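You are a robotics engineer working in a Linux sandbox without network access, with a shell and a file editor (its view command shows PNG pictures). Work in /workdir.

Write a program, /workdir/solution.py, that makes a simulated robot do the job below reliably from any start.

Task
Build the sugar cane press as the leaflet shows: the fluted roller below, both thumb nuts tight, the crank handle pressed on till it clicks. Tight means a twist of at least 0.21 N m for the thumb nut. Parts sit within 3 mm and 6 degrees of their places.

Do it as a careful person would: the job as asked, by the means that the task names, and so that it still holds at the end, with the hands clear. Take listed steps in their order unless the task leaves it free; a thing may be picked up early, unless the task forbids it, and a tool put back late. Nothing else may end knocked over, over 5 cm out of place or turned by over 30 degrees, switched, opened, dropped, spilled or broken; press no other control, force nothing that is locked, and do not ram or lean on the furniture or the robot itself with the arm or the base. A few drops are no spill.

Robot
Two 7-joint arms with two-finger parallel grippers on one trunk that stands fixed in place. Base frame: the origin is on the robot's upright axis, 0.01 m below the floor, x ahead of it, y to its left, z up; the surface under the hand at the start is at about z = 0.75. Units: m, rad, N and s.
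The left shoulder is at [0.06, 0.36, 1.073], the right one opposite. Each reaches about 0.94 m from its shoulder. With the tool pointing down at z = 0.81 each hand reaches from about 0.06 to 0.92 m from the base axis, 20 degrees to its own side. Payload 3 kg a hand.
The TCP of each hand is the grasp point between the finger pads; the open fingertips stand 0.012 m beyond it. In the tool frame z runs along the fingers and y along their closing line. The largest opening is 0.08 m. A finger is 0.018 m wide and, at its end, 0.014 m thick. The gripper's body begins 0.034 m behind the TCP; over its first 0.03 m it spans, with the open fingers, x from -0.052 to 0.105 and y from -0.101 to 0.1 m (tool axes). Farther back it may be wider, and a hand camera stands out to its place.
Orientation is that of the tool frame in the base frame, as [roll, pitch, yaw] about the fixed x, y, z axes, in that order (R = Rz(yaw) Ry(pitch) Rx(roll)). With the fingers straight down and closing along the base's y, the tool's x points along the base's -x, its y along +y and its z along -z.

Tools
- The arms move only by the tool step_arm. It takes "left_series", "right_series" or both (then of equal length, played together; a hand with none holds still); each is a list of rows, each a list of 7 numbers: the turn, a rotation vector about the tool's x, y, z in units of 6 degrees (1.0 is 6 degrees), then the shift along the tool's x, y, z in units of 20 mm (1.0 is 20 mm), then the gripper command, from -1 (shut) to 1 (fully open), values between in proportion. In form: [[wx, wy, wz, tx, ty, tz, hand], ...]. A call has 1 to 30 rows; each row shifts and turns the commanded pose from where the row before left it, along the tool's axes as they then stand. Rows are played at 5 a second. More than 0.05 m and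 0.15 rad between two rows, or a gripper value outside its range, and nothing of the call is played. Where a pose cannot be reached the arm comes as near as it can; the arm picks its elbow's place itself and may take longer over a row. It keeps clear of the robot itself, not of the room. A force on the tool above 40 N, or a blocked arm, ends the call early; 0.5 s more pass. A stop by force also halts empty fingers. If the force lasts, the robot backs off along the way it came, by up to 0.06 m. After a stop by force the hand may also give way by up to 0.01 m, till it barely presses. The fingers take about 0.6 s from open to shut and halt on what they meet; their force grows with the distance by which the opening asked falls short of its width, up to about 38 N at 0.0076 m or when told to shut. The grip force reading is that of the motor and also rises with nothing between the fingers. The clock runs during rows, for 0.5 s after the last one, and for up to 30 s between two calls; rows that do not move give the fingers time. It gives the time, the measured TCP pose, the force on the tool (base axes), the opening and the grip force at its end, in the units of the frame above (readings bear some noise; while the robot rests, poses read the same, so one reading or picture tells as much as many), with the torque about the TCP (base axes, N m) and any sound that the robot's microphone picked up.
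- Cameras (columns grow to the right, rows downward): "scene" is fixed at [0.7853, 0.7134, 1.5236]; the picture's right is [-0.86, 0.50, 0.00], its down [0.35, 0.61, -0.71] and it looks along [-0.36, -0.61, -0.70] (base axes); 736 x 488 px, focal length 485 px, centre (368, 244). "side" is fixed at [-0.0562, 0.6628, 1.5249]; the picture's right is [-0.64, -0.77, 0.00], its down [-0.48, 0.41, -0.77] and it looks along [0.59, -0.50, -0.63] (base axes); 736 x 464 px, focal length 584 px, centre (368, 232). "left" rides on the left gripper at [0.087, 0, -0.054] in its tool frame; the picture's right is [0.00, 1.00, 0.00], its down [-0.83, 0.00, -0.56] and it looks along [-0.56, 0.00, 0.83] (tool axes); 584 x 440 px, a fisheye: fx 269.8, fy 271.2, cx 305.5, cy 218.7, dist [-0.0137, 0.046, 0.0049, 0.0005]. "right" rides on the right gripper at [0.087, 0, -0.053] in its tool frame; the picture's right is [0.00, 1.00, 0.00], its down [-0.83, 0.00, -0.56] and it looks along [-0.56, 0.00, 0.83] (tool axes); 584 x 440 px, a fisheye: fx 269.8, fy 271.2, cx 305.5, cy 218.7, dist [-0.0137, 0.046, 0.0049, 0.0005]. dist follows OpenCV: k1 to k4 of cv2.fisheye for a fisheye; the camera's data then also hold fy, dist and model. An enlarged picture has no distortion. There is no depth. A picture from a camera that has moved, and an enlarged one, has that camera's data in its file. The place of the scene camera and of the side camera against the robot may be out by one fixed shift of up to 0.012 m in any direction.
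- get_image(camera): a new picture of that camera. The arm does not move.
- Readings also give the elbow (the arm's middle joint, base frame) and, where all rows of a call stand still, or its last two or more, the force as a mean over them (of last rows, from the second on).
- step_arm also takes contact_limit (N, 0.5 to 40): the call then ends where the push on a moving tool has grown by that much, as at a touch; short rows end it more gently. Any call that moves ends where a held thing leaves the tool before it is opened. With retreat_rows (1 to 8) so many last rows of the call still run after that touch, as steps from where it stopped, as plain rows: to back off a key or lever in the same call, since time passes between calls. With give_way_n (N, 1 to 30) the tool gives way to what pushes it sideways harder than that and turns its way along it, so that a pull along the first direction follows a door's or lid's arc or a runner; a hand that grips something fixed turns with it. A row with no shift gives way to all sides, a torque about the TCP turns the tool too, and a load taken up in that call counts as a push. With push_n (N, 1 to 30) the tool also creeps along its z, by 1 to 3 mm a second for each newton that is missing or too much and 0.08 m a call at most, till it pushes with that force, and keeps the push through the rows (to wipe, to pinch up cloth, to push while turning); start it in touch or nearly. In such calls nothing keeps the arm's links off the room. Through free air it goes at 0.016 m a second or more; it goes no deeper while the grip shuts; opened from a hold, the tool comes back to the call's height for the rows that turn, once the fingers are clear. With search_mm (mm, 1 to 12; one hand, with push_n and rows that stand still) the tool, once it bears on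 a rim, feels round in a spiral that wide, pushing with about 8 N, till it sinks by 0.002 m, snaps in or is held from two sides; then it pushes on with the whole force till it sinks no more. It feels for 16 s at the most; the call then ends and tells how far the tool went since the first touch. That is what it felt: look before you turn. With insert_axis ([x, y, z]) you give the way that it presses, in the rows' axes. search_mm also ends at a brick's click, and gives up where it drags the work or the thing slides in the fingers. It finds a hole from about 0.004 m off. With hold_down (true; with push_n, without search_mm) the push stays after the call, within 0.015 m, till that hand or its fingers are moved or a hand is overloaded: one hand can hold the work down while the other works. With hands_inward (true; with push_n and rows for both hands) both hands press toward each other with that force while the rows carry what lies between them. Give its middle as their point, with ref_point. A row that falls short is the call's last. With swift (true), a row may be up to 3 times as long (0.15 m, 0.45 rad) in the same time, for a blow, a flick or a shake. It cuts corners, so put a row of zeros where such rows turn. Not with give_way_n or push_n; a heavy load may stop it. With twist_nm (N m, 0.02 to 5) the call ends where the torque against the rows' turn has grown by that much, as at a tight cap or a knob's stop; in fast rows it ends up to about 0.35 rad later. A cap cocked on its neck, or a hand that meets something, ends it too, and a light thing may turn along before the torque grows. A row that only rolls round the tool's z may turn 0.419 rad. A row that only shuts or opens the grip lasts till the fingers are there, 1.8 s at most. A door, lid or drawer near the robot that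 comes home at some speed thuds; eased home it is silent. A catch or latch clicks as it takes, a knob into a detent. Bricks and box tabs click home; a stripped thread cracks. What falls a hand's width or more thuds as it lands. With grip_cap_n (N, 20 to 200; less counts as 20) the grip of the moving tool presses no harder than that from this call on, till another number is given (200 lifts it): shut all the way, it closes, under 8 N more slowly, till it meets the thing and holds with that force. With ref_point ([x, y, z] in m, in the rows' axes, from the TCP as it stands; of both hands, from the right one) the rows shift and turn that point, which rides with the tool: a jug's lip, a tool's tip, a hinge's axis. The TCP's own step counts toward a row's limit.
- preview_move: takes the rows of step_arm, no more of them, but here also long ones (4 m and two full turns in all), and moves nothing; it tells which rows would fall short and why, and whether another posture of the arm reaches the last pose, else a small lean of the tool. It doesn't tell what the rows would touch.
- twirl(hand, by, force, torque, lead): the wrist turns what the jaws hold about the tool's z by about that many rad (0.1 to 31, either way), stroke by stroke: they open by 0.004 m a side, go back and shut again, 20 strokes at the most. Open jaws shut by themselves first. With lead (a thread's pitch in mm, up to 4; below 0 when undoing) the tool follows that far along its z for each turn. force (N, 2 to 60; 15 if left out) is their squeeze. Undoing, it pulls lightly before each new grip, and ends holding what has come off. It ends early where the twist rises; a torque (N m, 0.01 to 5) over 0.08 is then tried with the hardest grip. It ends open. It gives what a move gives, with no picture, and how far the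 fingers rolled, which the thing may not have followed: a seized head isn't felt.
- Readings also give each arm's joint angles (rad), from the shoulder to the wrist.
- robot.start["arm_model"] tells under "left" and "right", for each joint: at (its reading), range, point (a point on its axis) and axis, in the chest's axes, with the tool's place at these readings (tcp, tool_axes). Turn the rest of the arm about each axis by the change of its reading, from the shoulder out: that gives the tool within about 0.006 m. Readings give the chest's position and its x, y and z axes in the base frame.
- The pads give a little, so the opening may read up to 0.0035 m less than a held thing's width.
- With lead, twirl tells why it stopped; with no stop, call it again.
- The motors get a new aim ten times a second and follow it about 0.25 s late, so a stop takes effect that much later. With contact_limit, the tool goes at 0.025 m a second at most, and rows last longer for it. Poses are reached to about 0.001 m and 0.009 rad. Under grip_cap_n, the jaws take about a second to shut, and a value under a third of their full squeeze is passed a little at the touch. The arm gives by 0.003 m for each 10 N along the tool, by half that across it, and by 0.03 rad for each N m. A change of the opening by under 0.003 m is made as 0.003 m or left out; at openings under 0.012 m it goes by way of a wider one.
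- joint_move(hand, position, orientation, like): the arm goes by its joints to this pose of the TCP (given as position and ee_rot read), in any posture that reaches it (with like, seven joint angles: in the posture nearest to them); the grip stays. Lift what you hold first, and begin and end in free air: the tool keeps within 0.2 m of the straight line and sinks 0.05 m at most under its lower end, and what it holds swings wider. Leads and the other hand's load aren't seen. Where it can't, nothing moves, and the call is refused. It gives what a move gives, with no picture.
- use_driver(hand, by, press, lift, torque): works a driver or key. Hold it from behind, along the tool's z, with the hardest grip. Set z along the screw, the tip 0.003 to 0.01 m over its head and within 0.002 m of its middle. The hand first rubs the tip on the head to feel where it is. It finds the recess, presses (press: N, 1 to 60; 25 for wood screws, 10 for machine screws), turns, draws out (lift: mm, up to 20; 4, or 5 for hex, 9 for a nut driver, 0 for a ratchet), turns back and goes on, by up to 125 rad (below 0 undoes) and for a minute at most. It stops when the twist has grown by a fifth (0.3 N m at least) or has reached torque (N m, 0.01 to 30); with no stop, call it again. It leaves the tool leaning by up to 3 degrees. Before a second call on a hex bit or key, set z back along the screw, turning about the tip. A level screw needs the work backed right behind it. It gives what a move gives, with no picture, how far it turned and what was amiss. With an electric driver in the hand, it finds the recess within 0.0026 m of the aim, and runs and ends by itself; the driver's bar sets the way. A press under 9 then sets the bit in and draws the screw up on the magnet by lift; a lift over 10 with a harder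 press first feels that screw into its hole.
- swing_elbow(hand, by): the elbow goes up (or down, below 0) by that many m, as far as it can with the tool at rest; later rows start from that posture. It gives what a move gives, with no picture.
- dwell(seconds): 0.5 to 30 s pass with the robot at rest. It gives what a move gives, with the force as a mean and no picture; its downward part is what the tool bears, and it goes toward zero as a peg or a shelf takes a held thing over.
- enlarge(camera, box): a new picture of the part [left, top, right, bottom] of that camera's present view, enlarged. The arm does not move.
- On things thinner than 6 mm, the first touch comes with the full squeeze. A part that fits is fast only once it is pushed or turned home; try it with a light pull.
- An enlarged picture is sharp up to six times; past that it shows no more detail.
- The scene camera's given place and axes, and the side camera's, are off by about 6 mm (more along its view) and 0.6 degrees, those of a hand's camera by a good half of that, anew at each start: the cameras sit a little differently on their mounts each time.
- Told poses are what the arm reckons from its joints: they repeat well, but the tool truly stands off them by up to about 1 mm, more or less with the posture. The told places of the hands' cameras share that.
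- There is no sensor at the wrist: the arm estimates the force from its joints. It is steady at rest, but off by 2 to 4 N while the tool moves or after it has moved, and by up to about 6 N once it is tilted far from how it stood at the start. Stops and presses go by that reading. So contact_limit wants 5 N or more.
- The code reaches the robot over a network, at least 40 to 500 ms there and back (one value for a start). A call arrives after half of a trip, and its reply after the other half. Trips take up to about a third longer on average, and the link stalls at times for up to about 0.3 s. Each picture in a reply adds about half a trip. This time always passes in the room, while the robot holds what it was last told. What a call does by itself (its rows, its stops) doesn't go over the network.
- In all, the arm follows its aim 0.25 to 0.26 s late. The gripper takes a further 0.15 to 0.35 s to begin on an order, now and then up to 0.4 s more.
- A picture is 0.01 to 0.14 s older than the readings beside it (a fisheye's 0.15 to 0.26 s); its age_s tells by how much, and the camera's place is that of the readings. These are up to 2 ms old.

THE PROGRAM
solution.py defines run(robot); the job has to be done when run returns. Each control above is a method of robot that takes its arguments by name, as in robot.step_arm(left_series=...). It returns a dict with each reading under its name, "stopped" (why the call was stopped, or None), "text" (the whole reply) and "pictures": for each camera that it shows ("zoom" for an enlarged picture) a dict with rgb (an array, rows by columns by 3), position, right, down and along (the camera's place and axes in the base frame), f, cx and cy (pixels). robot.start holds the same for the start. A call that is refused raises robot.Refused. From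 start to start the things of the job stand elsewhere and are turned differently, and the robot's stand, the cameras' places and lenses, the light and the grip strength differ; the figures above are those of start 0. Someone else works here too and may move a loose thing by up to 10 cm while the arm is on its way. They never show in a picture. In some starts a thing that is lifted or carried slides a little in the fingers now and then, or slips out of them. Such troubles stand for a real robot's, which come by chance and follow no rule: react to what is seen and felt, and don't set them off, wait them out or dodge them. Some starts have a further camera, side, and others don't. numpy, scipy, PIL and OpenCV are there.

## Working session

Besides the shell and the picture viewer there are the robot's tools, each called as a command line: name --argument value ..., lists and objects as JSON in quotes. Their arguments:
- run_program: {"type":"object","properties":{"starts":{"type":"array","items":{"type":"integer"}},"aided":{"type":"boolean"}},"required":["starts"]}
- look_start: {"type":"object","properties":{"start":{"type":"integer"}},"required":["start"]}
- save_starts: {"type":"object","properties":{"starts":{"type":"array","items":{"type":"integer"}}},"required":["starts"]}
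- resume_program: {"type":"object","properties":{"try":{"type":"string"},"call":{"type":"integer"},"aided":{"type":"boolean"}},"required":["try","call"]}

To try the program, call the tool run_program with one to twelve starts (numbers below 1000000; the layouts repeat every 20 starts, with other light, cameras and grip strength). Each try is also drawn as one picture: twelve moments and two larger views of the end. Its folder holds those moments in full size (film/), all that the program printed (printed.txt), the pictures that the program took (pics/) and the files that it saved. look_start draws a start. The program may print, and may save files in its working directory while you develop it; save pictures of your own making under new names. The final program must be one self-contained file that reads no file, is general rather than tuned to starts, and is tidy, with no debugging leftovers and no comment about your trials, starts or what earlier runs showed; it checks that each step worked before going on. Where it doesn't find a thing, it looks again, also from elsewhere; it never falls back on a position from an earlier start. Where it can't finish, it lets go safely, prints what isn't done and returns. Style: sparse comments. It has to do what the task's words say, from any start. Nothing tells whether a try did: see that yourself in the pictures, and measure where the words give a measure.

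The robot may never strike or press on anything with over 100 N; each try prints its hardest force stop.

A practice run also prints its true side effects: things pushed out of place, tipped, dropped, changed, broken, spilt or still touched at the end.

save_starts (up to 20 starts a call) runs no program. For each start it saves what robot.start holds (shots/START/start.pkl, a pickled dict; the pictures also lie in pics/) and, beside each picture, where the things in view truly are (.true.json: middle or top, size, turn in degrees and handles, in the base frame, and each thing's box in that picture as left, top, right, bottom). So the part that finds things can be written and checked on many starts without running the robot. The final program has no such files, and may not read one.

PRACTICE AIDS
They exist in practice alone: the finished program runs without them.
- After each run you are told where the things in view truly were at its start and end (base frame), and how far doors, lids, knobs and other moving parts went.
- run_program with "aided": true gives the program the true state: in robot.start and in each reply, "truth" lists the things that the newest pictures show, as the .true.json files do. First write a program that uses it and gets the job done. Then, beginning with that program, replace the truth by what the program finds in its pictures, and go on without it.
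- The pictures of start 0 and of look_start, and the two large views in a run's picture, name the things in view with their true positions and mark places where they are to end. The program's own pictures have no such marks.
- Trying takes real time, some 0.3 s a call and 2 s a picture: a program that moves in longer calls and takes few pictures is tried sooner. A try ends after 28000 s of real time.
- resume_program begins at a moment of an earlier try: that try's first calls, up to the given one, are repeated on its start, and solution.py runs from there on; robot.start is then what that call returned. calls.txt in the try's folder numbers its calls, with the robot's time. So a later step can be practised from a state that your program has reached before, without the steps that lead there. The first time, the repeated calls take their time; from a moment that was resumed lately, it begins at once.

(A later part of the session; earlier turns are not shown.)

```bash
cd /workdir && sed -n 1,430p src/e_task.py
```

```text
# ---------------------------------------------------------------- the job

@dataclasses.dataclass(eq=False)
class Transfer:
    """An arm takes a part, turned by its symmetry S, to its seat, onto a face on the table, or onward to the other hand.

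    back: from where it is brought up to the goal. away: the way it is lifted. held: its pose in the tool's axes.
    """
    arm: Arm
    hold: Hold
    goal: np.ndarray
    back: np.ndarray
    cost: float
    stopover: bool = False
    onward: object = None
    part: Thing = None
    S: np.ndarray = None
    away: np.ndarray = None
    opening: float = None
    held: np.ndarray = None

    @property
    def grasp(self):
        return self.part.T @ self.S @ self.hold.G

    @property
    def holding(self):
        return self.hold.fits(self.arm.width)

    @property
    def load(self):
        return carry(self.held, self.part.model.point[::5])

    @property
    def T(self):
        return self.arm.T @ self.held


class Terrain:
    """How high things reach over each spot of the table, with their outlines widened by a margin."""
    CELL = 4 * MM

    def __init__(self, frame, things, margin):
        self.to_cells = np.diag([1 / self.CELL, 1 / self.CELL, 1, 1]) @ shift(0.7, 0.7) @ inv(frame)
        patches, height = [], np.zeros((400, 300), np.float32)
        for thing in things:
            for shell in thing.model.shells:
                points = carry(self.to_cells @ thing.T, shell)
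                patches += [(top, points[points[:, 2] > top - 0.02, :2]) for top in np.arange(points[:, 2].max(), 0, -0.02)]
        for top, points in sorted(patches, key=lambda patch: patch[0]):
            cv2.fillConvexPoly(height, cv2.convexHull(points.round().astype(np.int32)), float(top))
        size = 2 * round(margin / self.CELL) + 1
        self.height = cv2.dilate(height, cv2.getStructuringElement(cv2.MORPH_ELLIPSE, (size, size)))

    def headroom(self, points):
        cells = carry(self.to_cells, points)
        u, v = (np.clip(cells[..., k].round().astype(int), 0, self.height.shape[1 - k] - 1) for k in (0, 1))
        return cells[..., 2] - self.height[v, u]

    def least_headroom(self, poses, points):
        return np.array([self.headroom(carry(T, points)).min() for T in poses])


class Bench:
    """What is known of the table, and the moves over it."""

    def __init__(self, robot):
        state = dict(robot.start)
        self.arms = [Arm(robot, name, state) for name in ("right", "left")]
        self.table, self.frame, self.carried = 0.75, None, None
        self.fixed, self.built, self.loose, self.missed, self.shunned = [], [], [], [], []

    def things(self, without=None):
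        return [thing for thing in self.fixed + self.built + self.loose if thing is not without]

    def clearance(self, points, without=None, reach=0.008):
        reach = min(reach, points[:, 2].min() - self.table + 0.002)
        for thing in self.things(without):
            reach = thing.distance(points, reach)
        return reach

    def hand_clearance(self, T, width, part):
        return self.clearance(carry(T, np.vstack([HAND_BODY, finger_points(width)])), part)

    def spares_forearm(self, arm, poses):
        return self.clearance(np.vstack(arm.postures(poses)[2]), reach=0.07) > FOREARM_RADIUS + 0.01

    def release_room(self, T, width, part, most_short):
        """The hand's clearance on its way down to T, and how far short of T it has to stop for that."""
        for short in np.arange(0, most_short + MM / 2, MM):
            room = self.hand_clearance(shift(z=short) @ T, width, part)
            if room >= 2 * MM:
                break
        above = (self.hand_clearance(shift(z=short + z) @ T, width, part) for z in np.arange(0.01, 0.1, 0.015))
        return min(room, *above), short

    def park(self, arm):
        middle = self.frame.T[1, 3] if self.frame else 0.0
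        y = min(-0.38, middle - 0.34) if arm.name == "right" else 0.52
        goal = shift(0.38, y, self.table + 0.47) @ DOWN
        if apart(arm.T, goal)[0] > 0.03:
            arm.rise(self.table + 0.25)
            with contextlib.suppress(Setback):
                arm.rise(self.table + 0.35)
            arm.swing(goal)

    def make_way(self, arm):
        self.park(next(other for other in self.arms if other is not arm))

    def route(self, arm, start, goal, load=None):
        """Up, across at the least height that clears everything, and down."""
        points = np.vstack([HAND_BODY[::4], finger_points(0.08)[::2], finger_points(0)[::2]])
        if load is not None:
            points = np.vstack([points, load])
        near = apart(start, goal)[0] < 0.08 and apart(start, goal)[1] < 0.3
        floor = max(T[2, 3] - carry(T, points)[:, 2].min() for T in (start, goal)) + (0.03 if near else 0.07)
        for height in self.table + floor + np.arange(0, 0.3, 0.02):
            a, b = (shift(z=max(0, height - T[2, 3])) @ T for T in (start, goal))
            poses = [a, *arm.course([b], 0.025, 0.2, a, eased=False)]
            swept = np.vstack([carry(T, points) for T in poses])
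            if self.clearance(swept, reach=0.02) >= 0.02 and self.spares_forearm(arm, poses):
                break
        return [a, b, goal]

    def travel(self, arm, goal):
        self.make_way(arm)
        arm.move(*self.route(arm, arm.T, goal))

    def on_bench(self, xs, ys):
        return carry(self.frame.T, [(x, y, 0) for x in xs for y in ys])

    def low_routes(self, transfer, goal):
        """Ways with one bend, first those that keep the load lowest over free table and away from its edge."""
        arm, start, load = transfer.arm, transfer.arm.T, transfer.load[::3]
        tight, terrain, broad = (Terrain(self.frame.T, self.things(), margin) for margin in (0.004, 0.016, FOREARM_RADIUS))
        points = np.vstack([HAND_BODY[::5], finger_points(transfer.hold.width)[::3], load])
        a, b = arm.split(start), arm.split(goal)
        bends = [a + t * (b - a) for t in (0.2, 0.5, 0.8)] + list(self.on_bench((-0.16, -0.1, 0, 0.12), np.arange(-0.3, 0.31, 0.075)))
        bends = [arm.join(np.r_[bend[:2], self.table + 0.1, (a + share * (b - a))[3:]]) for bend in bends for share in (0, 0.5, 1)]
        routes = []
        for bend, strain in zip(bends, arm.postures(bends)[1]):
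            if strain < 1.5:
                poses = np.array([start, *arm.course([bend, goal], 0.016, 0.12, eased=False)])
                headroom = np.r_[tight.least_headroom(poses[:2], points), terrain.least_headroom(poses[2:], points)]
                poses[:, 2, 3] = maximum_filter1d(poses[:, 2, 3] - headroom + 0.014, 3)
                middles = (poses @ transfer.held @ np.r_[transfer.part.model.middle, 1])[:, :3]
                drop = middles[:, 2] - self.table
                to_edge = carry(inv(self.frame.T), middles)[:, 0] - BENCH_TOP[0, 0]
                risk = drop + 0.1 * (terrain.headroom(middles) < drop - MM) + np.maximum(0.04 + drop - to_edge, 0)
                steps = np.linalg.norm(np.diff(middles, axis=0), axis=1).clip(0.016)
                routes.append((steps @ (risk[1:] + risk[:-1]) + 0.02 * strain, poses))
        routes = sorted(routes, key=lambda route: route[0])[:12]
        for k, (risk, poses) in enumerate(routes):
            lift = np.maximum(FOREARM_RADIUS + 0.02 - broad.headroom(arm.postures(poses)[2]).min(1), 0)
            poses[:, 2, 3] = np.maximum(poses[:, 2, 3], maximum_filter1d((poses[:, 2, 3] + lift) * (lift > 0), 3))
            routes[k] = risk + 0.032 * lift.sum(), [*poses, goal]
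        return [route for _, route in sorted(routes, key=lambda route: route[0])]

    def bring(self, transfer, goal):
        """Carries the held part to the goal."""
        arm, goal = transfer.arm, goal @ inv(transfer.held)
        for route in self.low_routes(transfer, goal)[::3]:
            if arm.reaches([*route[:-2:len(route) // 24 + 1], *route[-2:]]):
                note("  carry", len(route), [int((T[2, 3] - self.table) / MM) for T in route[::3]])  #dev
                chaos(transfer, route)  #dev
                return arm.move(*route, stride=0.03, eased=False)
        note("  carry high")  #dev
        return arm.move(*self.route(arm, arm.T, goal, transfer.load), stride=0.025)

    def go_look(self, target, distance, slant=0, turn=0, arms=None, screens=()):
        """Brings a camera to see the target past the screens, from about that slant and turn. Gives its arm, or None."""
        choices, ring = [], target + np.c_[arc(0, 0, 0.025, end=300, step=60), np.zeros(6)]
        for arm in arms or self.arms:
            ways = list(itertools.product(range(-90, 91, 15), range(-24, 49, 8)))
            poses = [arm.aim(target, distance, arm.azimuth(target) + t * DEG, s * DEG) for t, s in ways]
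            costs = arm.postures(poses)[1] + np.abs(np.subtract(ways, (turn, slant))) @ [0.02, 0.05]
            for k, screen in itertools.product(np.flatnonzero(costs < 5), screens):
                to_screen = inv(screen.T)
                costs[k] += 3 * screen.model.hides(carry(to_screen, ring), (to_screen @ poses[k] @ arm.camera)[:3, 3]).mean()
            choices += [(cost + np.linalg.norm(arm.T[:3, 3] - target), arm, T) for cost, T in zip(costs, poses)]
        tried = 0
        for cost, arm, T in sorted(choices, key=lambda choice: choice[0]):
            if np.isfinite(cost) and tried < 6 and self.hand_clearance(T, 0.08, None) >= 0.008 and self.spares_forearm(arm, [T]):
                tried += 1
                self.make_way(arm)
                if arm.reaches(self.route(arm, arm.T, T)):
                    self.travel(arm, T)
                    return arm
        return None

    def overviews(self, spots, arms, slant=0):
        found = (self.go_look(np.array([x, y, self.table]), 0.46, slant, 0, arms) for x, y in spots)
        return [arm.view() for arm in found if arm]

    def close_ups(self, target, distance, radius=None):
        views, arms = [], None
        for slant, turn in ((0, 0), (24, 45), (24, -45)):
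            arm = self.go_look(target, distance, slant, turn, arms, [self.frame])
            if arm:
                views, arms = views + [arm.view([target], radius) if radius else arm.view()], [arm]
        return views

    def find_frame(self):
        for spot in ((0.55, -0.1), (0.72, -0.2), (0.45, -0.35), (0.55, 0.15), (0.55, 0.4)):
            views = self.overviews([spot], self.arms[:1] if spot[1] < 0 else self.arms[1:])
            self.frame = find_frame(views, self.table) if views else None
            if self.frame:
                self.fixed = [self.frame]
                return
        raise Setback("the press frame wasn't found")

    def calibrate(self, arm):
        views = []
        for turn, slant in ((0, 5), (-60, 35), (0, 45), (60, 35), (30, 20), (-30, 20), (0, -10)):
            if self.go_look(carry(self.frame.T, [0, 0, 0.075]), 0.36, slant, turn, [arm]):
                views.append(arm.view(self.frame.points(20), 0.015))
                arm.frame = calibrate(self.frame.T, views, arm.mount) if len(views) >= 4 else None
                if arm.frame is not None:
                    backward = np.argmax([fit(FRAME, arm.frame @ S, views, ANCHORED, 0.002)[1] for S in HALF_TURN])
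                    self.frame.T, self.table = levelled(arm.frame @ HALF_TURN[backward]), arm.frame[2, 3]
                    if not backward:
                        note("calibrated", arm.name, show(arm.frame), arm.mount / MM)  #dev
                        return views
        raise Setback(f"the {arm.name} camera's views of the frame don't agree")

    def tour(self, arm, spread=1.0, slant=0):
        """Views of this arm's half of the table."""
        across = np.repeat((-0.04, -0.3) if arm.name == "right" else (0.18, 0.42), 2)
        spots = carry(self.frame.T, spread * np.c_[(-0.12, 0.12, 0.12, -0.12), across, np.zeros(4)])
        return self.overviews(spots[:, :2], [arm], slant)

    def survey(self):
        self.loose = []
        self.find_frame()
        close, views = [], []
        for arm in self.arms:
            close += self.calibrate(arm)
            views += self.tour(arm)
        leaflet = find_leaflet(views + close, self.frame.T)
        self.fixed += [leaflet, Thing(SURROUNDINGS, self.frame.T)]
        close.clear()
        for part in find_parts(views, self.frame.T, [self.frame, leaflet]):
            self.adopt(part)
        self.fixed += [Thing(part.kind.rest, part.T) for part in self.loose if part.kind.rest]
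        for kind in ORDER:
            for _ in kind.seats[len(self.at_hand(kind)):]:
                with contextlib.suppress(Setback):
                    self.search(kind, views=views)

    def screens(self, without=None):
        return [thing for thing in [self.frame, *self.built, *self.loose] if thing is not without]

    def at_hand(self, kind):
        return [part for part in self.loose if part.kind is kind and part.score > SURE]

    def adopt(self, part):
        """Adds a part to the loose ones, in place of those that were seen less clearly."""
        note("  found", part.kind.name, show(inv(self.frame.T) @ part.T), round(part.score, 2))  #dev
        self.loose = [other for other in self.loose if other.score > SURE or not part.overlaps(other)] + [part]
        alike = sorted((other for other in self.loose if other.kind is part.kind), key=lambda other: -other.score)
        for extra in alike[len(part.kind.seats) - sum(other.kind is part.kind for other in self.built):]:
            self.loose.remove(extra)

    def misses(self, part):
        """How often such a part was sought in vain at that place."""
        return sum(part.kind is other.kind and part.overlaps(other) for other in self.missed)

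    def review(self, views):
        """Follows the loose parts that the views show. Gives those that are no longer there."""
        gone = []
        for part in self.loose:
            near = best_views(part.model, part.T, views, self.screens(part), 0.8)
            seen = self.sighting(part, near, 0.009) if near else part
            if seen.score > max(SURE, part.score - 0.2):
                part.T, part.score = seen.T, seen.score
            elif near:
                note("  gone", part.kind.name, round(seen.score, 2))  #dev
                part.score = min(seen.score, SURE)
                gone.append(part)
        return gone

    def spot(self, kind, views, lifts=(0.004,)):
        """The likeliest part of this kind that isn't known yet."""
        known = [thing for thing in self.things() if thing.model is not SURROUNDINGS and (not thing.kind or thing.score > SURE)]
        found = find_tumbled(kind, views, self.frame.T, known, lifts)
        for part in found:
            part.score -= 0.08 * self.misses(part)
        return max(found, key=lambda part: part.score, default=Thing(kind.model, None, kind, 0))

    def lookouts(self, place, views):
        """Sets of views, each with the heights at which to seek: near the place, on the press, all over the table."""
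        if views:
            yield views, [0.004]
        if place is not None:
            yield self.close_ups(np.r_[place[:2], self.table + 0.02], 0.4), [0.004]
            if np.linalg.norm((place - self.frame.middle)[:2]) < 0.15:
                yield self.close_ups(self.frame.middle, 0.36), np.arange(0.01, 0.18, 0.026)
        for way, arm in itertools.product(((1, 0), (1.3, 16), (0.7, -16)), self.arms):
            yield self.tour(arm, *way), [0.004]

    def search(self, kind, place=None, views=None):
        """Finds a part in any pose, looks at it closely, and follows up what it has pushed aside."""
        count = len(self.at_hand(kind))
        if place is None:
            place = next((part.middle for part in self.loose if part.kind is kind and part.score <= SURE), None)
        for views, lifts in self.lookouts(place, views):
            self.review(views)
            if len(self.at_hand(kind)) > count:
                return
            guess = self.spot(kind, views, lifts)
            note("  guess", kind.name, round(guess.score, 2), guess.T is not None and show(inv(self.frame.T) @ guess.T))  #dev
            if guess.score > 0.48:
                views = self.close_ups(guess.middle, 0.3, kind.model.radius + 0.075)
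                gone, part = self.review(views), self.spot(kind, views, [guess.bottom - self.table])
                if part.score > SURE:
                    for v in views[1:2]: snap("found", v, part)  #dev
                    self.adopt(part)
                    for moved in (self.spot(other.kind, views) for other in gone):
                        if moved.score > SURE + 0.07:
                            self.adopt(moved)
                    return
                self.missed.append(guess)
        raise Setback(f"no {kind.name} is in sight")

    def effort(self, poses, fair=True):
        """For each arm and tool pose, the cost of working there; infinite where it can't."""
        poses, terrain = np.array(poses), Terrain(self.frame.T, self.things(), 0.07)
        costs = np.full((2, *poses.shape[:-2]), np.inf)
        fair = fair & (poses[..., 2, 2] < -0.55) & (np.abs(poses[..., 2, 1]) < 0.55)
        for cost, arm in zip(costs, self.arms if fair.any() else ()):
            _, strain, forearm = arm.postures(poses[fair])
            for k in np.flatnonzero(np.isfinite(strain) & (terrain.headroom(forearm).min(1) < 0.07)):
                room = self.clearance(forearm[k], reach=0.07)
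                strain[k] += 150 * (0.07 - room) if room > FOREARM_RADIUS else np.inf
            cost[fair] = 0.4 * (strain + arm.postures(shift(z=0.1) @ poses[fair])[1] + np.arccos(-poses[fair][:, 2, 2].clip(-1)))
        return costs

    def way_out(self, kind):
        return -self.frame.T[:3, 1] if kind is CRANK else UP

    def endings(self, kind, seat):
        """The ways of holding a part in its seat."""
        back = kind.stages[0] * self.way_out(kind)
        goals = [self.frame.T @ seat @ ry(roll * DEG) for roll in ((0, 20, -20, 180, 160, 200) if kind is CRANK else (0,))]
        costs, found = self.effort([[goal @ hold.G for hold in kind.fitting] for goal in goals]), []
        for g, h in np.argwhere(np.isfinite(costs).any(0)):
            hold = kind.fitting[h]
            room, short = self.release_room(goals[g] @ hold.G, hold.loose, None, kind.short)
            extra = hold.cost + 0.05 * (8 - room / MM) * (short == 0) + 0.03 * short / MM
            found += [Transfer(arm, hold, goals[g], back, cost + extra)
                      for arm, cost in zip(self.arms, costs[:, g, h]) if np.isfinite(cost) and room >= 2 * MM]
        return found

    def free_spots(self, part, count=3):
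        spots = self.on_bench(np.arange(-0.16, 0.25, 0.02), np.arange(-0.46, 0.47, 0.02))
        taken = [-Terrain(self.frame.T, self.things(part), margin).headroom(spots)
                 for margin in (part.model.radius + 0.025, 0.07, 0.1, 0.13, 0.17)]
        reach = [np.abs(np.linalg.norm(spots[:, :2] - arm.pivots[0, :2], axis=1) - 0.55) for arm in self.arms]
        costs = 9 * (taken[0] > MM) + sum(taken) + sum(np.maximum(reach, 0.08)) + 0.2 * np.linalg.norm(spots - part.middle, axis=1)
        for _ in range(count):
            if costs.min() < 9:
                spot = spots[costs.argmin()]
                costs += 9 * (np.linalg.norm(spots - spot, axis=1) < 0.13)
                yield spot

    def stopovers(self, part, endings):
        """Ways of setting the part down on the table, costed by all the new grips that its seat is then away."""
        kind, terrain = part.kind, Terrain(self.frame.T, self.things(part), 0.008)
        moving = [hold for hold in kind.moving if kind.model.distance(carry(hold.G, HAND_BODY), 4 * MM) >= 4 * MM]
        stops = [pose(spot) @ rz(heading(self.frame.T) + yaw) @ face for spot in self.free_spots(part)
                 for face, period in kind.faces if np.abs(face[2, :3]).max() > 0.99
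                 for yaw in np.arange(0, period - 0.01, 30 * DEG)]
        if not (moving and stops and endings):
            return []
        goals = np.array([[T @ S for S in kind.symmetries] for T in stops])

        def costs(holds):
            """By arm, stop, symmetry and hold."""
            poses = goals[:, :, None] @ [hold.G for hold in holds]
            fair = (poses[..., 2, 2] < -0.55) & (np.abs(poses[..., 2, 1]) < 0.1)
            for h, hold in enumerate(holds):
                points = np.vstack([HAND_BODY[::2], finger_points(hold.wide)])
                fair[fair[..., h], h] = terrain.least_headroom(poses[fair[..., h], h], points) > 0.5 * MM
            return self.effort(poses, fair) + [hold.cost for hold in holds]

        last, grips = costs(kind.fitting).min(2), costs(moving)
        to_go = np.min([last[self.arms.index(way.arm), :, kind.fitting.index(way.hold)] + way.cost for way in endings], 0)
        for _ in range(3):
            onward = (grips.min(2) + to_go[:, None]).min(1, keepdims=True)
            to_go = np.minimum(to_go, (grips.min(2) + onward).min((0, 2)) + 2)
        totals = grips + to_go[:, None, None] + 2
        return [Transfer(arm, hold, goals[n, totals[a, n, :, h].argmin()], 0.03 * UP, totals[a, n, :, h].min(), True)
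                for a, arm in enumerate(self.arms) for h, hold in enumerate(moving)
                for n in totals[a, :, :, h].min(1).argsort()[:3] if np.isfinite(totals[a, n, :, h].min())]

    def handovers(self, part, endings):
        """Ways of raising the part aslant toward the other hand."""
        place = shift(0.52, self.frame.T[1, 3] + 0.27, self.table + 0.2)
        found = []
        for arm, hold in itertools.product(self.arms, part.kind.moving if part.kind is PLATE else ()):
            goal = place @ rx(arm.sign * 45 * DEG) @ rz(arm.sign * 90 * DEG) @ DOWN @ inv(hold.G)
            takings = [dataclasses.replace(way, part=part, S=S) for way in endings for S in HALF_TURN
                       if way.arm is not arm and way.hold.G[2, 2] < -0.999]
            for way in takings:
                way.cost += way.arm.postures([goal @ way.S @ way.hold.G])[1][0]
            onward = min(takings, key=lambda way: way.cost, default=None)
            if onward and np.isfinite(onward.cost):
                found.append(Transfer(arm, hold, goal, 0 * UP, onward.cost, onward=onward))
        return found

    def transfers(self, part, endings):
        """Ways of picking the part up for one of the endings, the best first."""
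        holds = list(dict.fromkeys(way.hold for way in endings))
        picks = [[part.T @ S @ hold.G for S in part.kind.symmetries] for hold in holds]
        costs = self.effort(picks) if holds else None

        @functools.cache
        def approach(h, s):
            """The cost of the tight spots on the way to a grasp, the side to come from, and the opening."""
            T = picks[h][s]
            for n, opening in enumerate((holds[h].wide, holds[h].loose)):
                room = self.hand_clearance(T, opening, None)
                sides = [UP, unit(UP - T[:3, 2]), -T[:3, 2], unit(-T[:3, 2] * (2, 2, 1))] if room >= 2.2 * MM else []
                for k, away in enumerate(sides):
                    way = (self.hand_clearance(pose(d * away) @ T, opening, None) for d in (0.015, 0.035, 0.06, 0.09))
                    least = min(room, *way)
                    lifted = np.vstack([part.points(4) + d * away for d in np.arange(0.01, 0.095, 0.01)])
                    if least >= 2.2 * MM and self.clearance(lifted, part, 0) > -1.5 * MM:
                        return 0.1 * (8 - least / MM + k + 6 * n), away, opening
            return None, None, None
```

```bash
cd /workdir && sed -n 431,850p src/e_task.py
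```

```text
        queue = [(way.cost + cost, False, k, holds.index(way.hold), s) for k, way in enumerate(endings)
                 for s, cost in enumerate(costs[self.arms.index(way.arm), holds.index(way.hold)]) if np.isfinite(cost)]
        heapq.heapify(queue)
        while queue:
            cost, checked, k, h, s = heapq.heappop(queue)
            extra, away, opening = approach(h, s)
            if checked:
                yield dataclasses.replace(endings[k], cost=cost, part=part, S=part.kind.symmetries[s],
                                          away=away, opening=opening, held=inv(holds[h].G))
            elif away is not None:
                heapq.heappush(queue, (cost + extra, True, k, h, s))

    def first_in_reach(self, choices):
        """The cheapest of the transfers that the arms' own preview agrees to."""
        refused = list(self.shunned)
        for transfer in heapq.merge(*choices, key=lambda way: way.cost):
            arm, ends = transfer.arm, (transfer.grasp, transfer.goal @ transfer.hold.G)
            if len(refused) >= 10:
                break
            if any(arm is other and np.less(apart(T, bad), (0.02, 0.3)).all() for other, bad in refused for T in ends):
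                continue
            note("  plan", arm.name, "stop" * transfer.stopover, "cost %.2f" % transfer.cost, "width", transfer.hold.width, *((arm.split(T) * np.r_[UNITS, 1 / DEG]).round() for T in ends))  #dev
            self.make_way(arm)
            near = pose(0.09 * transfer.away) @ ends[0]
            there = [*self.route(arm, arm.T, near), ends[0]]
            onward = [*self.route(arm, near, pose(transfer.back) @ ends[1], transfer.load), ends[1]]
            if arm.reaches(there + onward):
                return transfer
            refused.append((arm, ends[arm.reaches(there)]))
        return None

    def sighting(self, part, views, reach):
        """The part as the views show it within reach of where it lay."""
        steps = grid(x=(reach, 0.0015), y=(reach, 0.0015), rz=(6 * DEG, 2 * DEG))
        T = sweep(part.model, part.T, views, steps, 0.002, self.screens(part))
        return likeness(part.kind, T, views, self.screens(part), part.usual, ON_TABLE if part.usual else STANDING)

    def lose(self, part, why="isn't where it was seen"):
        self.loose.remove(part)
        self.missed.append(part)
        return Setback(f"the {part.kind.name} {why}", part)

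    def pick(self, transfer):
        """Looks at the part from two sides and takes it."""
        arm, part, hold, views = transfer.arm, transfer.part, transfer.hold, []

        def room(*poses):
            return min(self.hand_clearance(T, 0.08, None) for T in poses)

        for first in (True, False):
            T, close = (pose(height * transfer.away) @ transfer.grasp for height in (0.09, 0.055))
            if first:
                arm.opening = 0.08 if room(T) >= 4 * MM else transfer.opening
                sides = [T @ shift(y=y) for y in (0.04, -0.04, 0)]
                cramped = [9 * (room(T @ shift(y=y), T @ shift(y=y / 2)) < 0.008) for y in (0.04, -0.04)]
                self.travel(arm, sides[np.argmin(arm.postures(sides)[1] + [*cramped, 5])])
            else:
                arm.move(*[T, close][:1 + (room(close) >= 4 * MM)], stride=0.02)
            views.append(arm.view(part.points(5), 0.015))
            seen = self.sighting(part, views[-1:], 0.009)
            note("  sighted", round(seen.score, 2), offset(part.T, seen.T) * UNITS)  #dev
            snap("pick", views[-1], seen)  #dev
            if seen.score < max(0.3, (0.48 if first else 0.4) - 0.07 * self.misses(part)):
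                raise self.lose(part)
            views = views[-1:] if np.linalg.norm(seen.middle - part.middle) > 2 * MM else views
            part.T = seen.T
        part.T = fit(part.model, part.T, views, STANDING, 0.002, self.screens(part))[0]
        grasp = transfer.grasp
        if self.hand_clearance(grasp, transfer.opening, part) < MM:
            raise Setback(f"no room to take the {part.kind.name} this way")
        arm.grip(transfer.opening)
        arm.move(pose(0.04 * transfer.away) @ grasp)
        arm.feel(grasp, 9)
        if apart(arm.T, grasp)[0] < 3.5 * MM:
            arm.grip(0.0)
        note("  gripped", offset(grasp, arm.T) * UNITS, "width %.1f" % (arm.width / MM), arm.read("finger_force"))  #dev
        if not hold.fits(arm.width):
            arm.grip(transfer.opening)
            arm.move(pose(0.09 * transfer.away) @ grasp, stride=0.02)
            raise self.lose(part)
        self.loose.remove(part)
        held = inv(arm.T) @ part.T @ transfer.S
        transfer.held, self.carried = shift(y=-(held @ hold.G)[1, 3]) @ held, transfer
        if transfer.away is not UP:
            arm.move(pose(0.09 * transfer.away) @ arm.T, stride=0.015)

    def see_in_hand(self, transfer, views):
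        """Updates the held part's pose in the hand; it may have slid or swung between the pads."""
        arm, model, screens = transfer.arm, transfer.part.model, self.screens()
        axes = arm.T[:3, :3]
        fits = [fit(model, transfer.T, views, GRIPPED, 0.002, screens, axes)]
        for steps in (grid(x=(0.002, MM), z=(0.009, MM), ry=(2 * DEG, 2 * DEG)),
                      grid(x=(0.009, MM), z=(0.009, MM), ry=(16 * DEG, 2 * DEG))):
            slid = sweep(model, transfer.T, views, steps @ in_axes(axes).T, 0.0015, screens, arm.T[:3, 3])
            fits.append(fit(model, slid, views, GRIPPED, 0.002, screens, axes))
        k = np.argmax([score - doubt for (_, score, _), doubt in zip(fits, (0, 0.06, 0.18))])  #dev
        note("  in hand", *(round(f[1], 2) for f in fits), offset(transfer.held, inv(arm.T) @ fits[k][0]) * UNITS, "SLID" * k)  #dev
        T, score, _ = fits[np.argmax([score - doubt for (_, score, _), doubt in zip(fits, (0, 0.06, 0.18))])]
        if score < 0.35:
            for v in views: snap("bad", v, Thing(model, T))  #dev
            raise Setback(f"the {transfer.part.kind.name} isn't seen in the hand")
        transfer.held = inv(arm.T) @ T

    def let_go(self, arm, opening):
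        self.carried = None
        arm.grip(opening)
        arm.move(shift(z=0.05) @ arm.T)

    def put_down(self, transfer, goal):
        arm, part = transfer.arm, transfer.part
        self.bring(transfer, shift(z=0.03) @ goal)
        with contextlib.suppress(Setback):
            self.see_in_hand(transfer, [arm.view(carry(arm.T, transfer.load), 0.02)])
        above = shift(z=0.03) @ goal @ inv(transfer.held)
        if not arm.feel(above, 9) and part.kind is PLATE:
            arm.settle(above, transfer.held[None, :3, 3], 0.4 * MM)
        arm.feel(shift(z=-0.033) @ arm.T, 7)
        note("  put down", offset(goal, transfer.T) * UNITS)  #dev
        part.T, part.usual = goal, part.usual and transfer.away is UP and not transfer.stopover
        self.loose.append(part)
        self.let_go(arm, transfer.opening)

    def put_back(self, transfer):
        """Sets the held part down as it lay: where it lay if it came straight up from there, else on a free spot."""
        part, T = transfer.part, transfer.part.T @ transfer.S
        for spot in self.free_spots(part, 1) if transfer.away is not UP else ():
            T = pose(spot) @ part.model.standing(pose(turn=T[:3, :3]))
        self.put_down(transfer, T)

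    def hand_over(self, giving):
        taking, part = giving.onward, giving.part
        giver, taker = giving.arm, taking.arm
        self.bring(giving, giving.goal)
        self.see_in_hand(giving, [giver.view(carry(giver.T, giving.load), 0.02)])
        T = taker.frame @ inv(giver.frame) @ giving.T @ taking.S
        taker.opening = 0.04
        taker.move(T @ taking.hold.G @ shift(z=-0.12), T @ taking.hold.G @ shift(z=-0.04))
        seen, score, _ = fit(part.model, T, [taker.view(carry(T, part.model.point[::5]), 0.02)], ANCHORED, 0.004,
                             [hand_screen(giver.T, giver.width)])
        note("  handover", round(score, 2), offset(T, seen) * UNITS)  #dev
        T = seen if score > 0.5 else T
        taker.grip(taking.hold.wide)
        if not taker.feel(T @ taking.hold.G, 9):
            taker.grip(0.0)
        note("  taken", taker.width, taker.force, giver.force)  #dev
        if not taking.hold.fits(taker.width):
            taker.grip(taking.hold.wide)
            taker.move(taker.T @ shift(z=-0.12))
            self.park(taker)
            raise Setback(f"the {part.kind.name} couldn't be handed over")
        taking.held, self.carried = inv(taker.T) @ T, taking
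        part.T, taking.S = pose(part.middle, self.frame.T[:3, :3]), UPRIGHT
        giver.grip(giving.opening)
        giver.move(giver.T @ shift(z=-0.02), giver.T @ shift(z=-0.1), stride=0.02)
        self.park(giver)
        return taking

    def plans(self, parts, endings):
        """Choices of transfers: straight to the seat, by the other hand, by the table, and clearing a neighbour away."""
        yield [self.transfers(part, endings) for part in parts]
        yield [self.transfers(part, self.handovers(part, endings)) for part in parts]
        yield [self.transfers(part, self.stopovers(part, endings)) for part in parts]
        gaps = {other: other.distance(parts[0].points(5), 0.07) for other in self.loose if other is not parts[0]}
        for other in sorted(gaps, key=gaps.get):
            if gaps[other] < 0.07:
                yield [self.transfers(other, self.stopovers(other, self.endings(other.kind, other.kind.seats[-1])))]

    def fetch(self, kind, seat):
        """Picks up a part so that it can go into the seat, taking a new grip on the way where needed."""
        for _ in range(7):
            if not self.at_hand(kind):
                self.search(kind)
            parts = self.at_hand(kind)
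            transfer = next(filter(None, map(self.first_in_reach, self.plans(parts, self.endings(kind, seat)))), None)
            self.shunned = [(transfer.arm, transfer.grasp)] if transfer else []
            if not transfer:
                dump(self, 100 + DEV["calls"])  #dev
                raise self.lose(parts[0], "can't be taken as it seems to lie")
            self.pick(transfer)
            if transfer.onward:
                return self.hand_over(transfer)
            if not transfer.stopover:
                return transfer
            self.put_down(transfer, transfer.goal)
        raise Setback(f"no grip takes the {kind.name} to its seat")


class Assembly(Bench):
    def line_up(self, transfer, seat):
        """Sees the held part and the frame in the same pictures. Gives the seat's pose."""
        arm, points = transfer.arm, carry(transfer.arm.T, transfer.load)
        views = [arm.view(points, 0.02), arm.view(np.vstack([points, self.frame.points(20)]), 0.01)]
        self.see_in_hand(transfer, views)
        part = Thing(transfer.part.model, transfer.T)
        frame, score, _ = fit(FRAME, arm.frame, views, ANCHORED, 0.003, [part, *self.built])
        note("  frame", round(score, 2), offset(arm.frame @ seat, frame @ seat) * UNITS)  #dev
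        for v in views: snap("line", v, part, Thing(FRAME, frame))  #dev
        return (frame if score > 0.4 else arm.frame) @ seat

    def insert(self, transfer, seat):
        """Lines the held part up and feels it into its guides. Gives the seat's pose."""
        arm, kind = transfer.arm, transfer.part.kind
        out, (far, near) = self.way_out(kind), kind.stages
        self.bring(transfer, pose(far * out) @ arm.frame @ seat)
        points = kind.model.point
        marks = [[0, 0, 0], [0, -0.015, 0]] if kind is CRANK else points[points[:, 2] < 2 * MM][::7]
        goal = self.line_up(transfer, seat)
        arm.settle(pose(far * out) @ goal @ inv(transfer.held), carry(transfer.held, marks), 1.2 * MM, out)
        if arm.feel(pose((near - far) * out) @ arm.T, 9):
            arm.move(pose(0.004 * out) @ arm.T)
        for aside in (0, 0, 0.8 * MM, -0.8 * MM):
            goal = self.line_up(transfer, seat)
            tool = pose(aside * unit(np.cross(arm.T[:3, 1], out))) @ goal @ inv(transfer.held)
            room, short = self.release_room(self.frame.T @ seat @ inv(transfer.held), transfer.hold.loose, None, kind.short)
            if room < 0:
                raise Setback(f"the {kind.name} has shifted too far in the hand")
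            arm.settle(pose(near * out) @ tool, carry(transfer.held, marks), kind.play, out)
            note("  settled", show(inv(goal) @ transfer.T), arm.force)  #dev
            end = pose(((short or -3 * MM) - (transfer.T - goal)[:3, 3] @ out) * out) @ arm.T
            for _ in range(3):
                arm.feel(end, 8)
                gap = (transfer.T - goal)[:3, 3] @ out
                note("  lowered", show(inv(goal) @ transfer.T), arm.force, "wanted", round(short / MM))  #dev
                if gap < (kind.short if kind is NUT else short) + 2.5 * MM or gap > near - 9 * MM:
                    break
            if gap < kind.short + 2.5 * MM:
                return goal
            arm.move(pose((near - gap) * out) @ arm.T)
        raise Setback(f"the {kind.name} doesn't go in")

    def click_on(self, transfer, goal):
        """Presses the crank on till it snaps, then draws it back so that the roller sits midway."""
        arm, out = transfer.arm, self.way_out(CRANK)
        for force in (12, 19, 25, 30):
            reply = arm.play([arm.T] * 12, push_n=force, insert_axis=[*map(float, -out @ arm.T[:3, :3])])
            note("  pushed", force, show(inv(goal) @ transfer.T), arm.force)  #dev
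            if clicked(reply):
                for _ in range(10):
                    depth, push = (goal - transfer.T)[:3, 3] @ out, arm.force @ out
                    if depth > 0.6 * MM and push > -3:
                        arm.play([pose((depth + max(push - 3, 0) * 0.3 * MM) * out) @ arm.T], pause=2)
                        note("  drawn back", show(inv(goal) @ transfer.T), arm.force)  #dev
                return
        raise Setback("the crank handle didn't click")

    def seating(self, arm, part, seat):
        """How far the part sits from its seat, as a nudge in the press's axes, seen from above."""
        arm.opening = 0.08
        arm.rise(max(arm.T[2, 3] + 0.002, self.table + 0.21))
        home, screens = arm.frame @ seat, self.screens(part)
        views = [arm.view(carry(home, part.model.point[::5]), 0.025)]
        home = fit(FRAME, arm.frame, views, ANCHORED / 2, 0.003, [Thing(part.model, home), *screens[1:]])[0] @ seat
        T, score, _ = fit(part.model, home, views, RESTING, 0.003, screens)
        high = sweep(part.model, shift(z=0.018) @ home, views, grid(z=(0.015, MM)), MM, screens)
        high, rival, _ = fit(part.model, high, views, GUIDED, 0.002, screens)
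        note("  seated", round(score, 2), show(inv(home) @ T), "high", round(rival, 2), show(inv(home) @ high))  #dev
        T = high if rival > score + 0.05 else T
        snap("seat", views[0], Thing(part.model, T))  #dev
        if max(score, rival) < 0.4:
            raise Setback(f"the {part.kind.name} isn't in its seat", part)
        return T, home

    def reach_for(self, poses, width, part=None):
        """Takes the hand that best reaches one of the tool poses to 5 cm above it. Gives the arm and the pose."""
        choices = [(strain + 0.3 * np.linalg.norm(offset(arm.T, T)[:3]), arm, T)
                   for arm in self.arms for strain, T in zip(arm.postures(poses)[1], poses) if np.isfinite(strain)]
        for _, arm, T in sorted(choices, key=lambda choice: choice[0]):
            if self.release_room(T, width, part, 0)[0] >= 2 * MM:
                self.make_way(arm)
                T = arm.frame @ inv(self.frame.T) @ T
                if arm.reaches(self.route(arm, arm.T, T)):
                    arm.opening = width
                    self.travel(arm, shift(z=0.05) @ T)
                    return arm, T
        raise Setback("neither hand reaches the press")

    def tighten(self, nut, seat):
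        """Runs the nut down and turns on till it resists with well over the twist asked for."""
        poses = [self.frame.T @ seat @ shift(z=0.016) @ rz(yaw * DEG) @ DOWN for yaw in range(0, 360, 30)]
        arm, T = self.reach_for(poses, 0.04, nut)
        seen, home = self.seating(arm, nut, seat)
        T = pose(home[:3, 3] + 0.0145 * UP, T[:3, :3])
        arm.opening = 0.04
        arm.move(shift(z=0.032) @ T)
        arm.settle(shift(z=0.032) @ T, [[0, 0, 0]], 0.3 * MM)
        arm.feel(shift(z=max((seen - home)[2, 3], 0) - 0.0315) @ arm.T, 9)

        def resists(angle, squeeze, torque):
            reply = arm.call("twirl", hand=arm.name, by=angle, force=squeeze, torque=torque, lead=1.0)
            note("  twirl", torque, reply.get("fingers rolled"), reply.get("strokes"), (arm.T - home)[:3, 3] / MM, arm.force)  #dev
            return "twist" in str(reply["stopped"])

        for _ in range(4):
            if resists(14, 20, 0.25):
                break
            arm.move(shift(z=(arm.T - T)[2, 3]) @ T)
        for torque in (0.36, 0.3, 0.25):
            arm.move(T)
            tight = resists(1.5, 60, torque)
            if tight:
                break
        arm.move(shift(z=0.05) @ arm.T)
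        if not tight or apart(*self.seating(arm, nut, seat))[0] > 2.5 * MM:
            raise Setback("the thumb nut isn't tight")

    def hang(self, crank, seat):
        """Brings the crank's handle straight down between the closing fingers."""
        crank.T = self.frame.T @ seat @ ry(90 * DEG)
        poses = [self.frame.T @ seat @ shift(0, -0.055, -0.047) @ rz(90 * DEG) @ ry(-tilt * DEG) @ DOWN for tilt in (22, 30, 38)]
        poses += [self.frame.T @ seat @ shift(0, -0.06, -0.047) @ rz(-90 * DEG) @ ry(tilt * DEG) @ DOWN for tilt in (38, 45)]
        arm, T = self.reach_for(poses, 0.08)
        arm.feel(T, 9)
        for opening in (0.06, 0.042, 0.025, 0.04):
            arm.grip(opening)
            note("  hang", arm.width, arm.force, offset(T, arm.T) * UNITS)  #dev
        arm.opening = 0.08
        arm.move(arm.T @ shift(z=-0.06))
        views = [arm.view(crank.points(5), 0.025)]
        steps = grid(y=(0.003, MM), ry=(40 * DEG, 2 * DEG)) @ in_axes(self.frame.T[:3, :3]).T
        T = sweep(crank.model, crank.T, views, steps, 0.002, self.screens(crank), crank.T[:3, 3])
        T, score, _ = fit(crank.model, T, views, HINGED, 0.003, self.screens(crank), self.frame.T[:3, :3])
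        note("  hung", round(score, 2), offset(crank.T, T) * UNITS)  #dev
        snap("hang", views[0], Thing(crank.model, T))  #dev
        if score < 0.35 or apart(crank.T, T)[1] > 5 * DEG:
            raise Setback("the crank handle doesn't hang straight down")

    def place(self, kind, seat):
        """Takes a loose part of this kind and puts it into the seat."""
        transfer = self.fetch(kind, seat)
        part = Thing(kind.model, transfer.goal, kind)
        try:
            goal = self.insert(transfer, inv(self.frame.T) @ transfer.goal)
            if kind is CRANK:
                self.click_on(transfer, goal)
        except Dropped: raise  #dev
        except Setback:
            over_seat = np.linalg.norm((transfer.T - transfer.goal)[:2, 3]) < 0.01
            if transfer.holding or kind is CRANK or not over_seat:
                raise
        self.let_go(transfer.arm, 0.06 if kind is CRANK else transfer.hold.loose)
        if kind is not CRANK:
            seen, home = self.seating(transfer.arm, part, seat)
            distance, angle = apart(seen, home)
            if distance > (9 if kind is NUT else 2.3) * MM or angle > 4 * DEG:
                part.T = seen
                self.loose.append(part)
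                raise Setback(f"the {kind.name} sits {distance / MM:.1f} mm off")
        return part

    def recover(self, lost):
        """Puts back what is held, clears the hands and finds what was lost."""
        transfer = self.carried
        if transfer and transfer.holding:
            self.put_back(transfer)
        elif transfer:
            lost, self.carried = Thing(transfer.part.model, transfer.T, transfer.part.kind), None
        for arm in self.arms:
            arm.rise(self.table + 0.25)
            arm.opening = 0.08
            if not lost:
                self.park(arm)
        if lost:
            self.search(lost.kind, lost.middle)

    def persist(self, step, *arguments):
        for tries_left in range(7, -1, -1):
            try:
                if self.carried:
                    raise Setback("a hand isn't free")
                return step(*arguments)
            except Setback as setback:
                note("SETBACK", setback)  #dev
                if DEV.get("drops") is not None and DROPS and tries_left < 4: raise  #dev
                if not tries_left:
                    raise
                print(f"Trying again: {setback}.")
                with contextlib.suppress(Setback):
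                    self.recover(setback.lost)

    def install(self, kind, seat):
        part = self.persist(self.place, kind, seat)
        self.built.append(part)
        if kind in (NUT, CRANK):
            self.persist(self.tighten if kind is NUT else self.hang, part, seat)

    def stand_clear(self):
        """Sets down what is held, on the spot if need be, and takes both hands away."""
        transfer = self.carried
        if transfer and transfer.holding:
            with contextlib.suppress(Setback):
                self.put_back(transfer)
        if self.carried and transfer.holding:
            with contextlib.suppress(Setback):
                transfer.arm.feel(shift(z=self.table - transfer.arm.T[2, 3]) @ transfer.arm.T, 7)
                self.let_go(transfer.arm, transfer.opening)
        for arm in self.arms:
            with contextlib.suppress(Setback):
                self.park(arm)


def clicked(reply):
    return any(word in str(reply.get("heard")) for word in ("snap", "click"))


def run(robot):
    job = Assembly(robot)
    steps = [(kind, seat) for kind in ORDER for seat in kind.seats]
    try:
        job.persist(job.survey)
        while steps:
            job.install(*steps[0])
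            del steps[0]
    except Setback as setback:
        print(f"Giving up: {setback}.")
    finally:
        job.stand_clear()
        print(f"Not done: {', '.join(kind.name for kind, _ in steps)}." if steps else "The press is built.")
```

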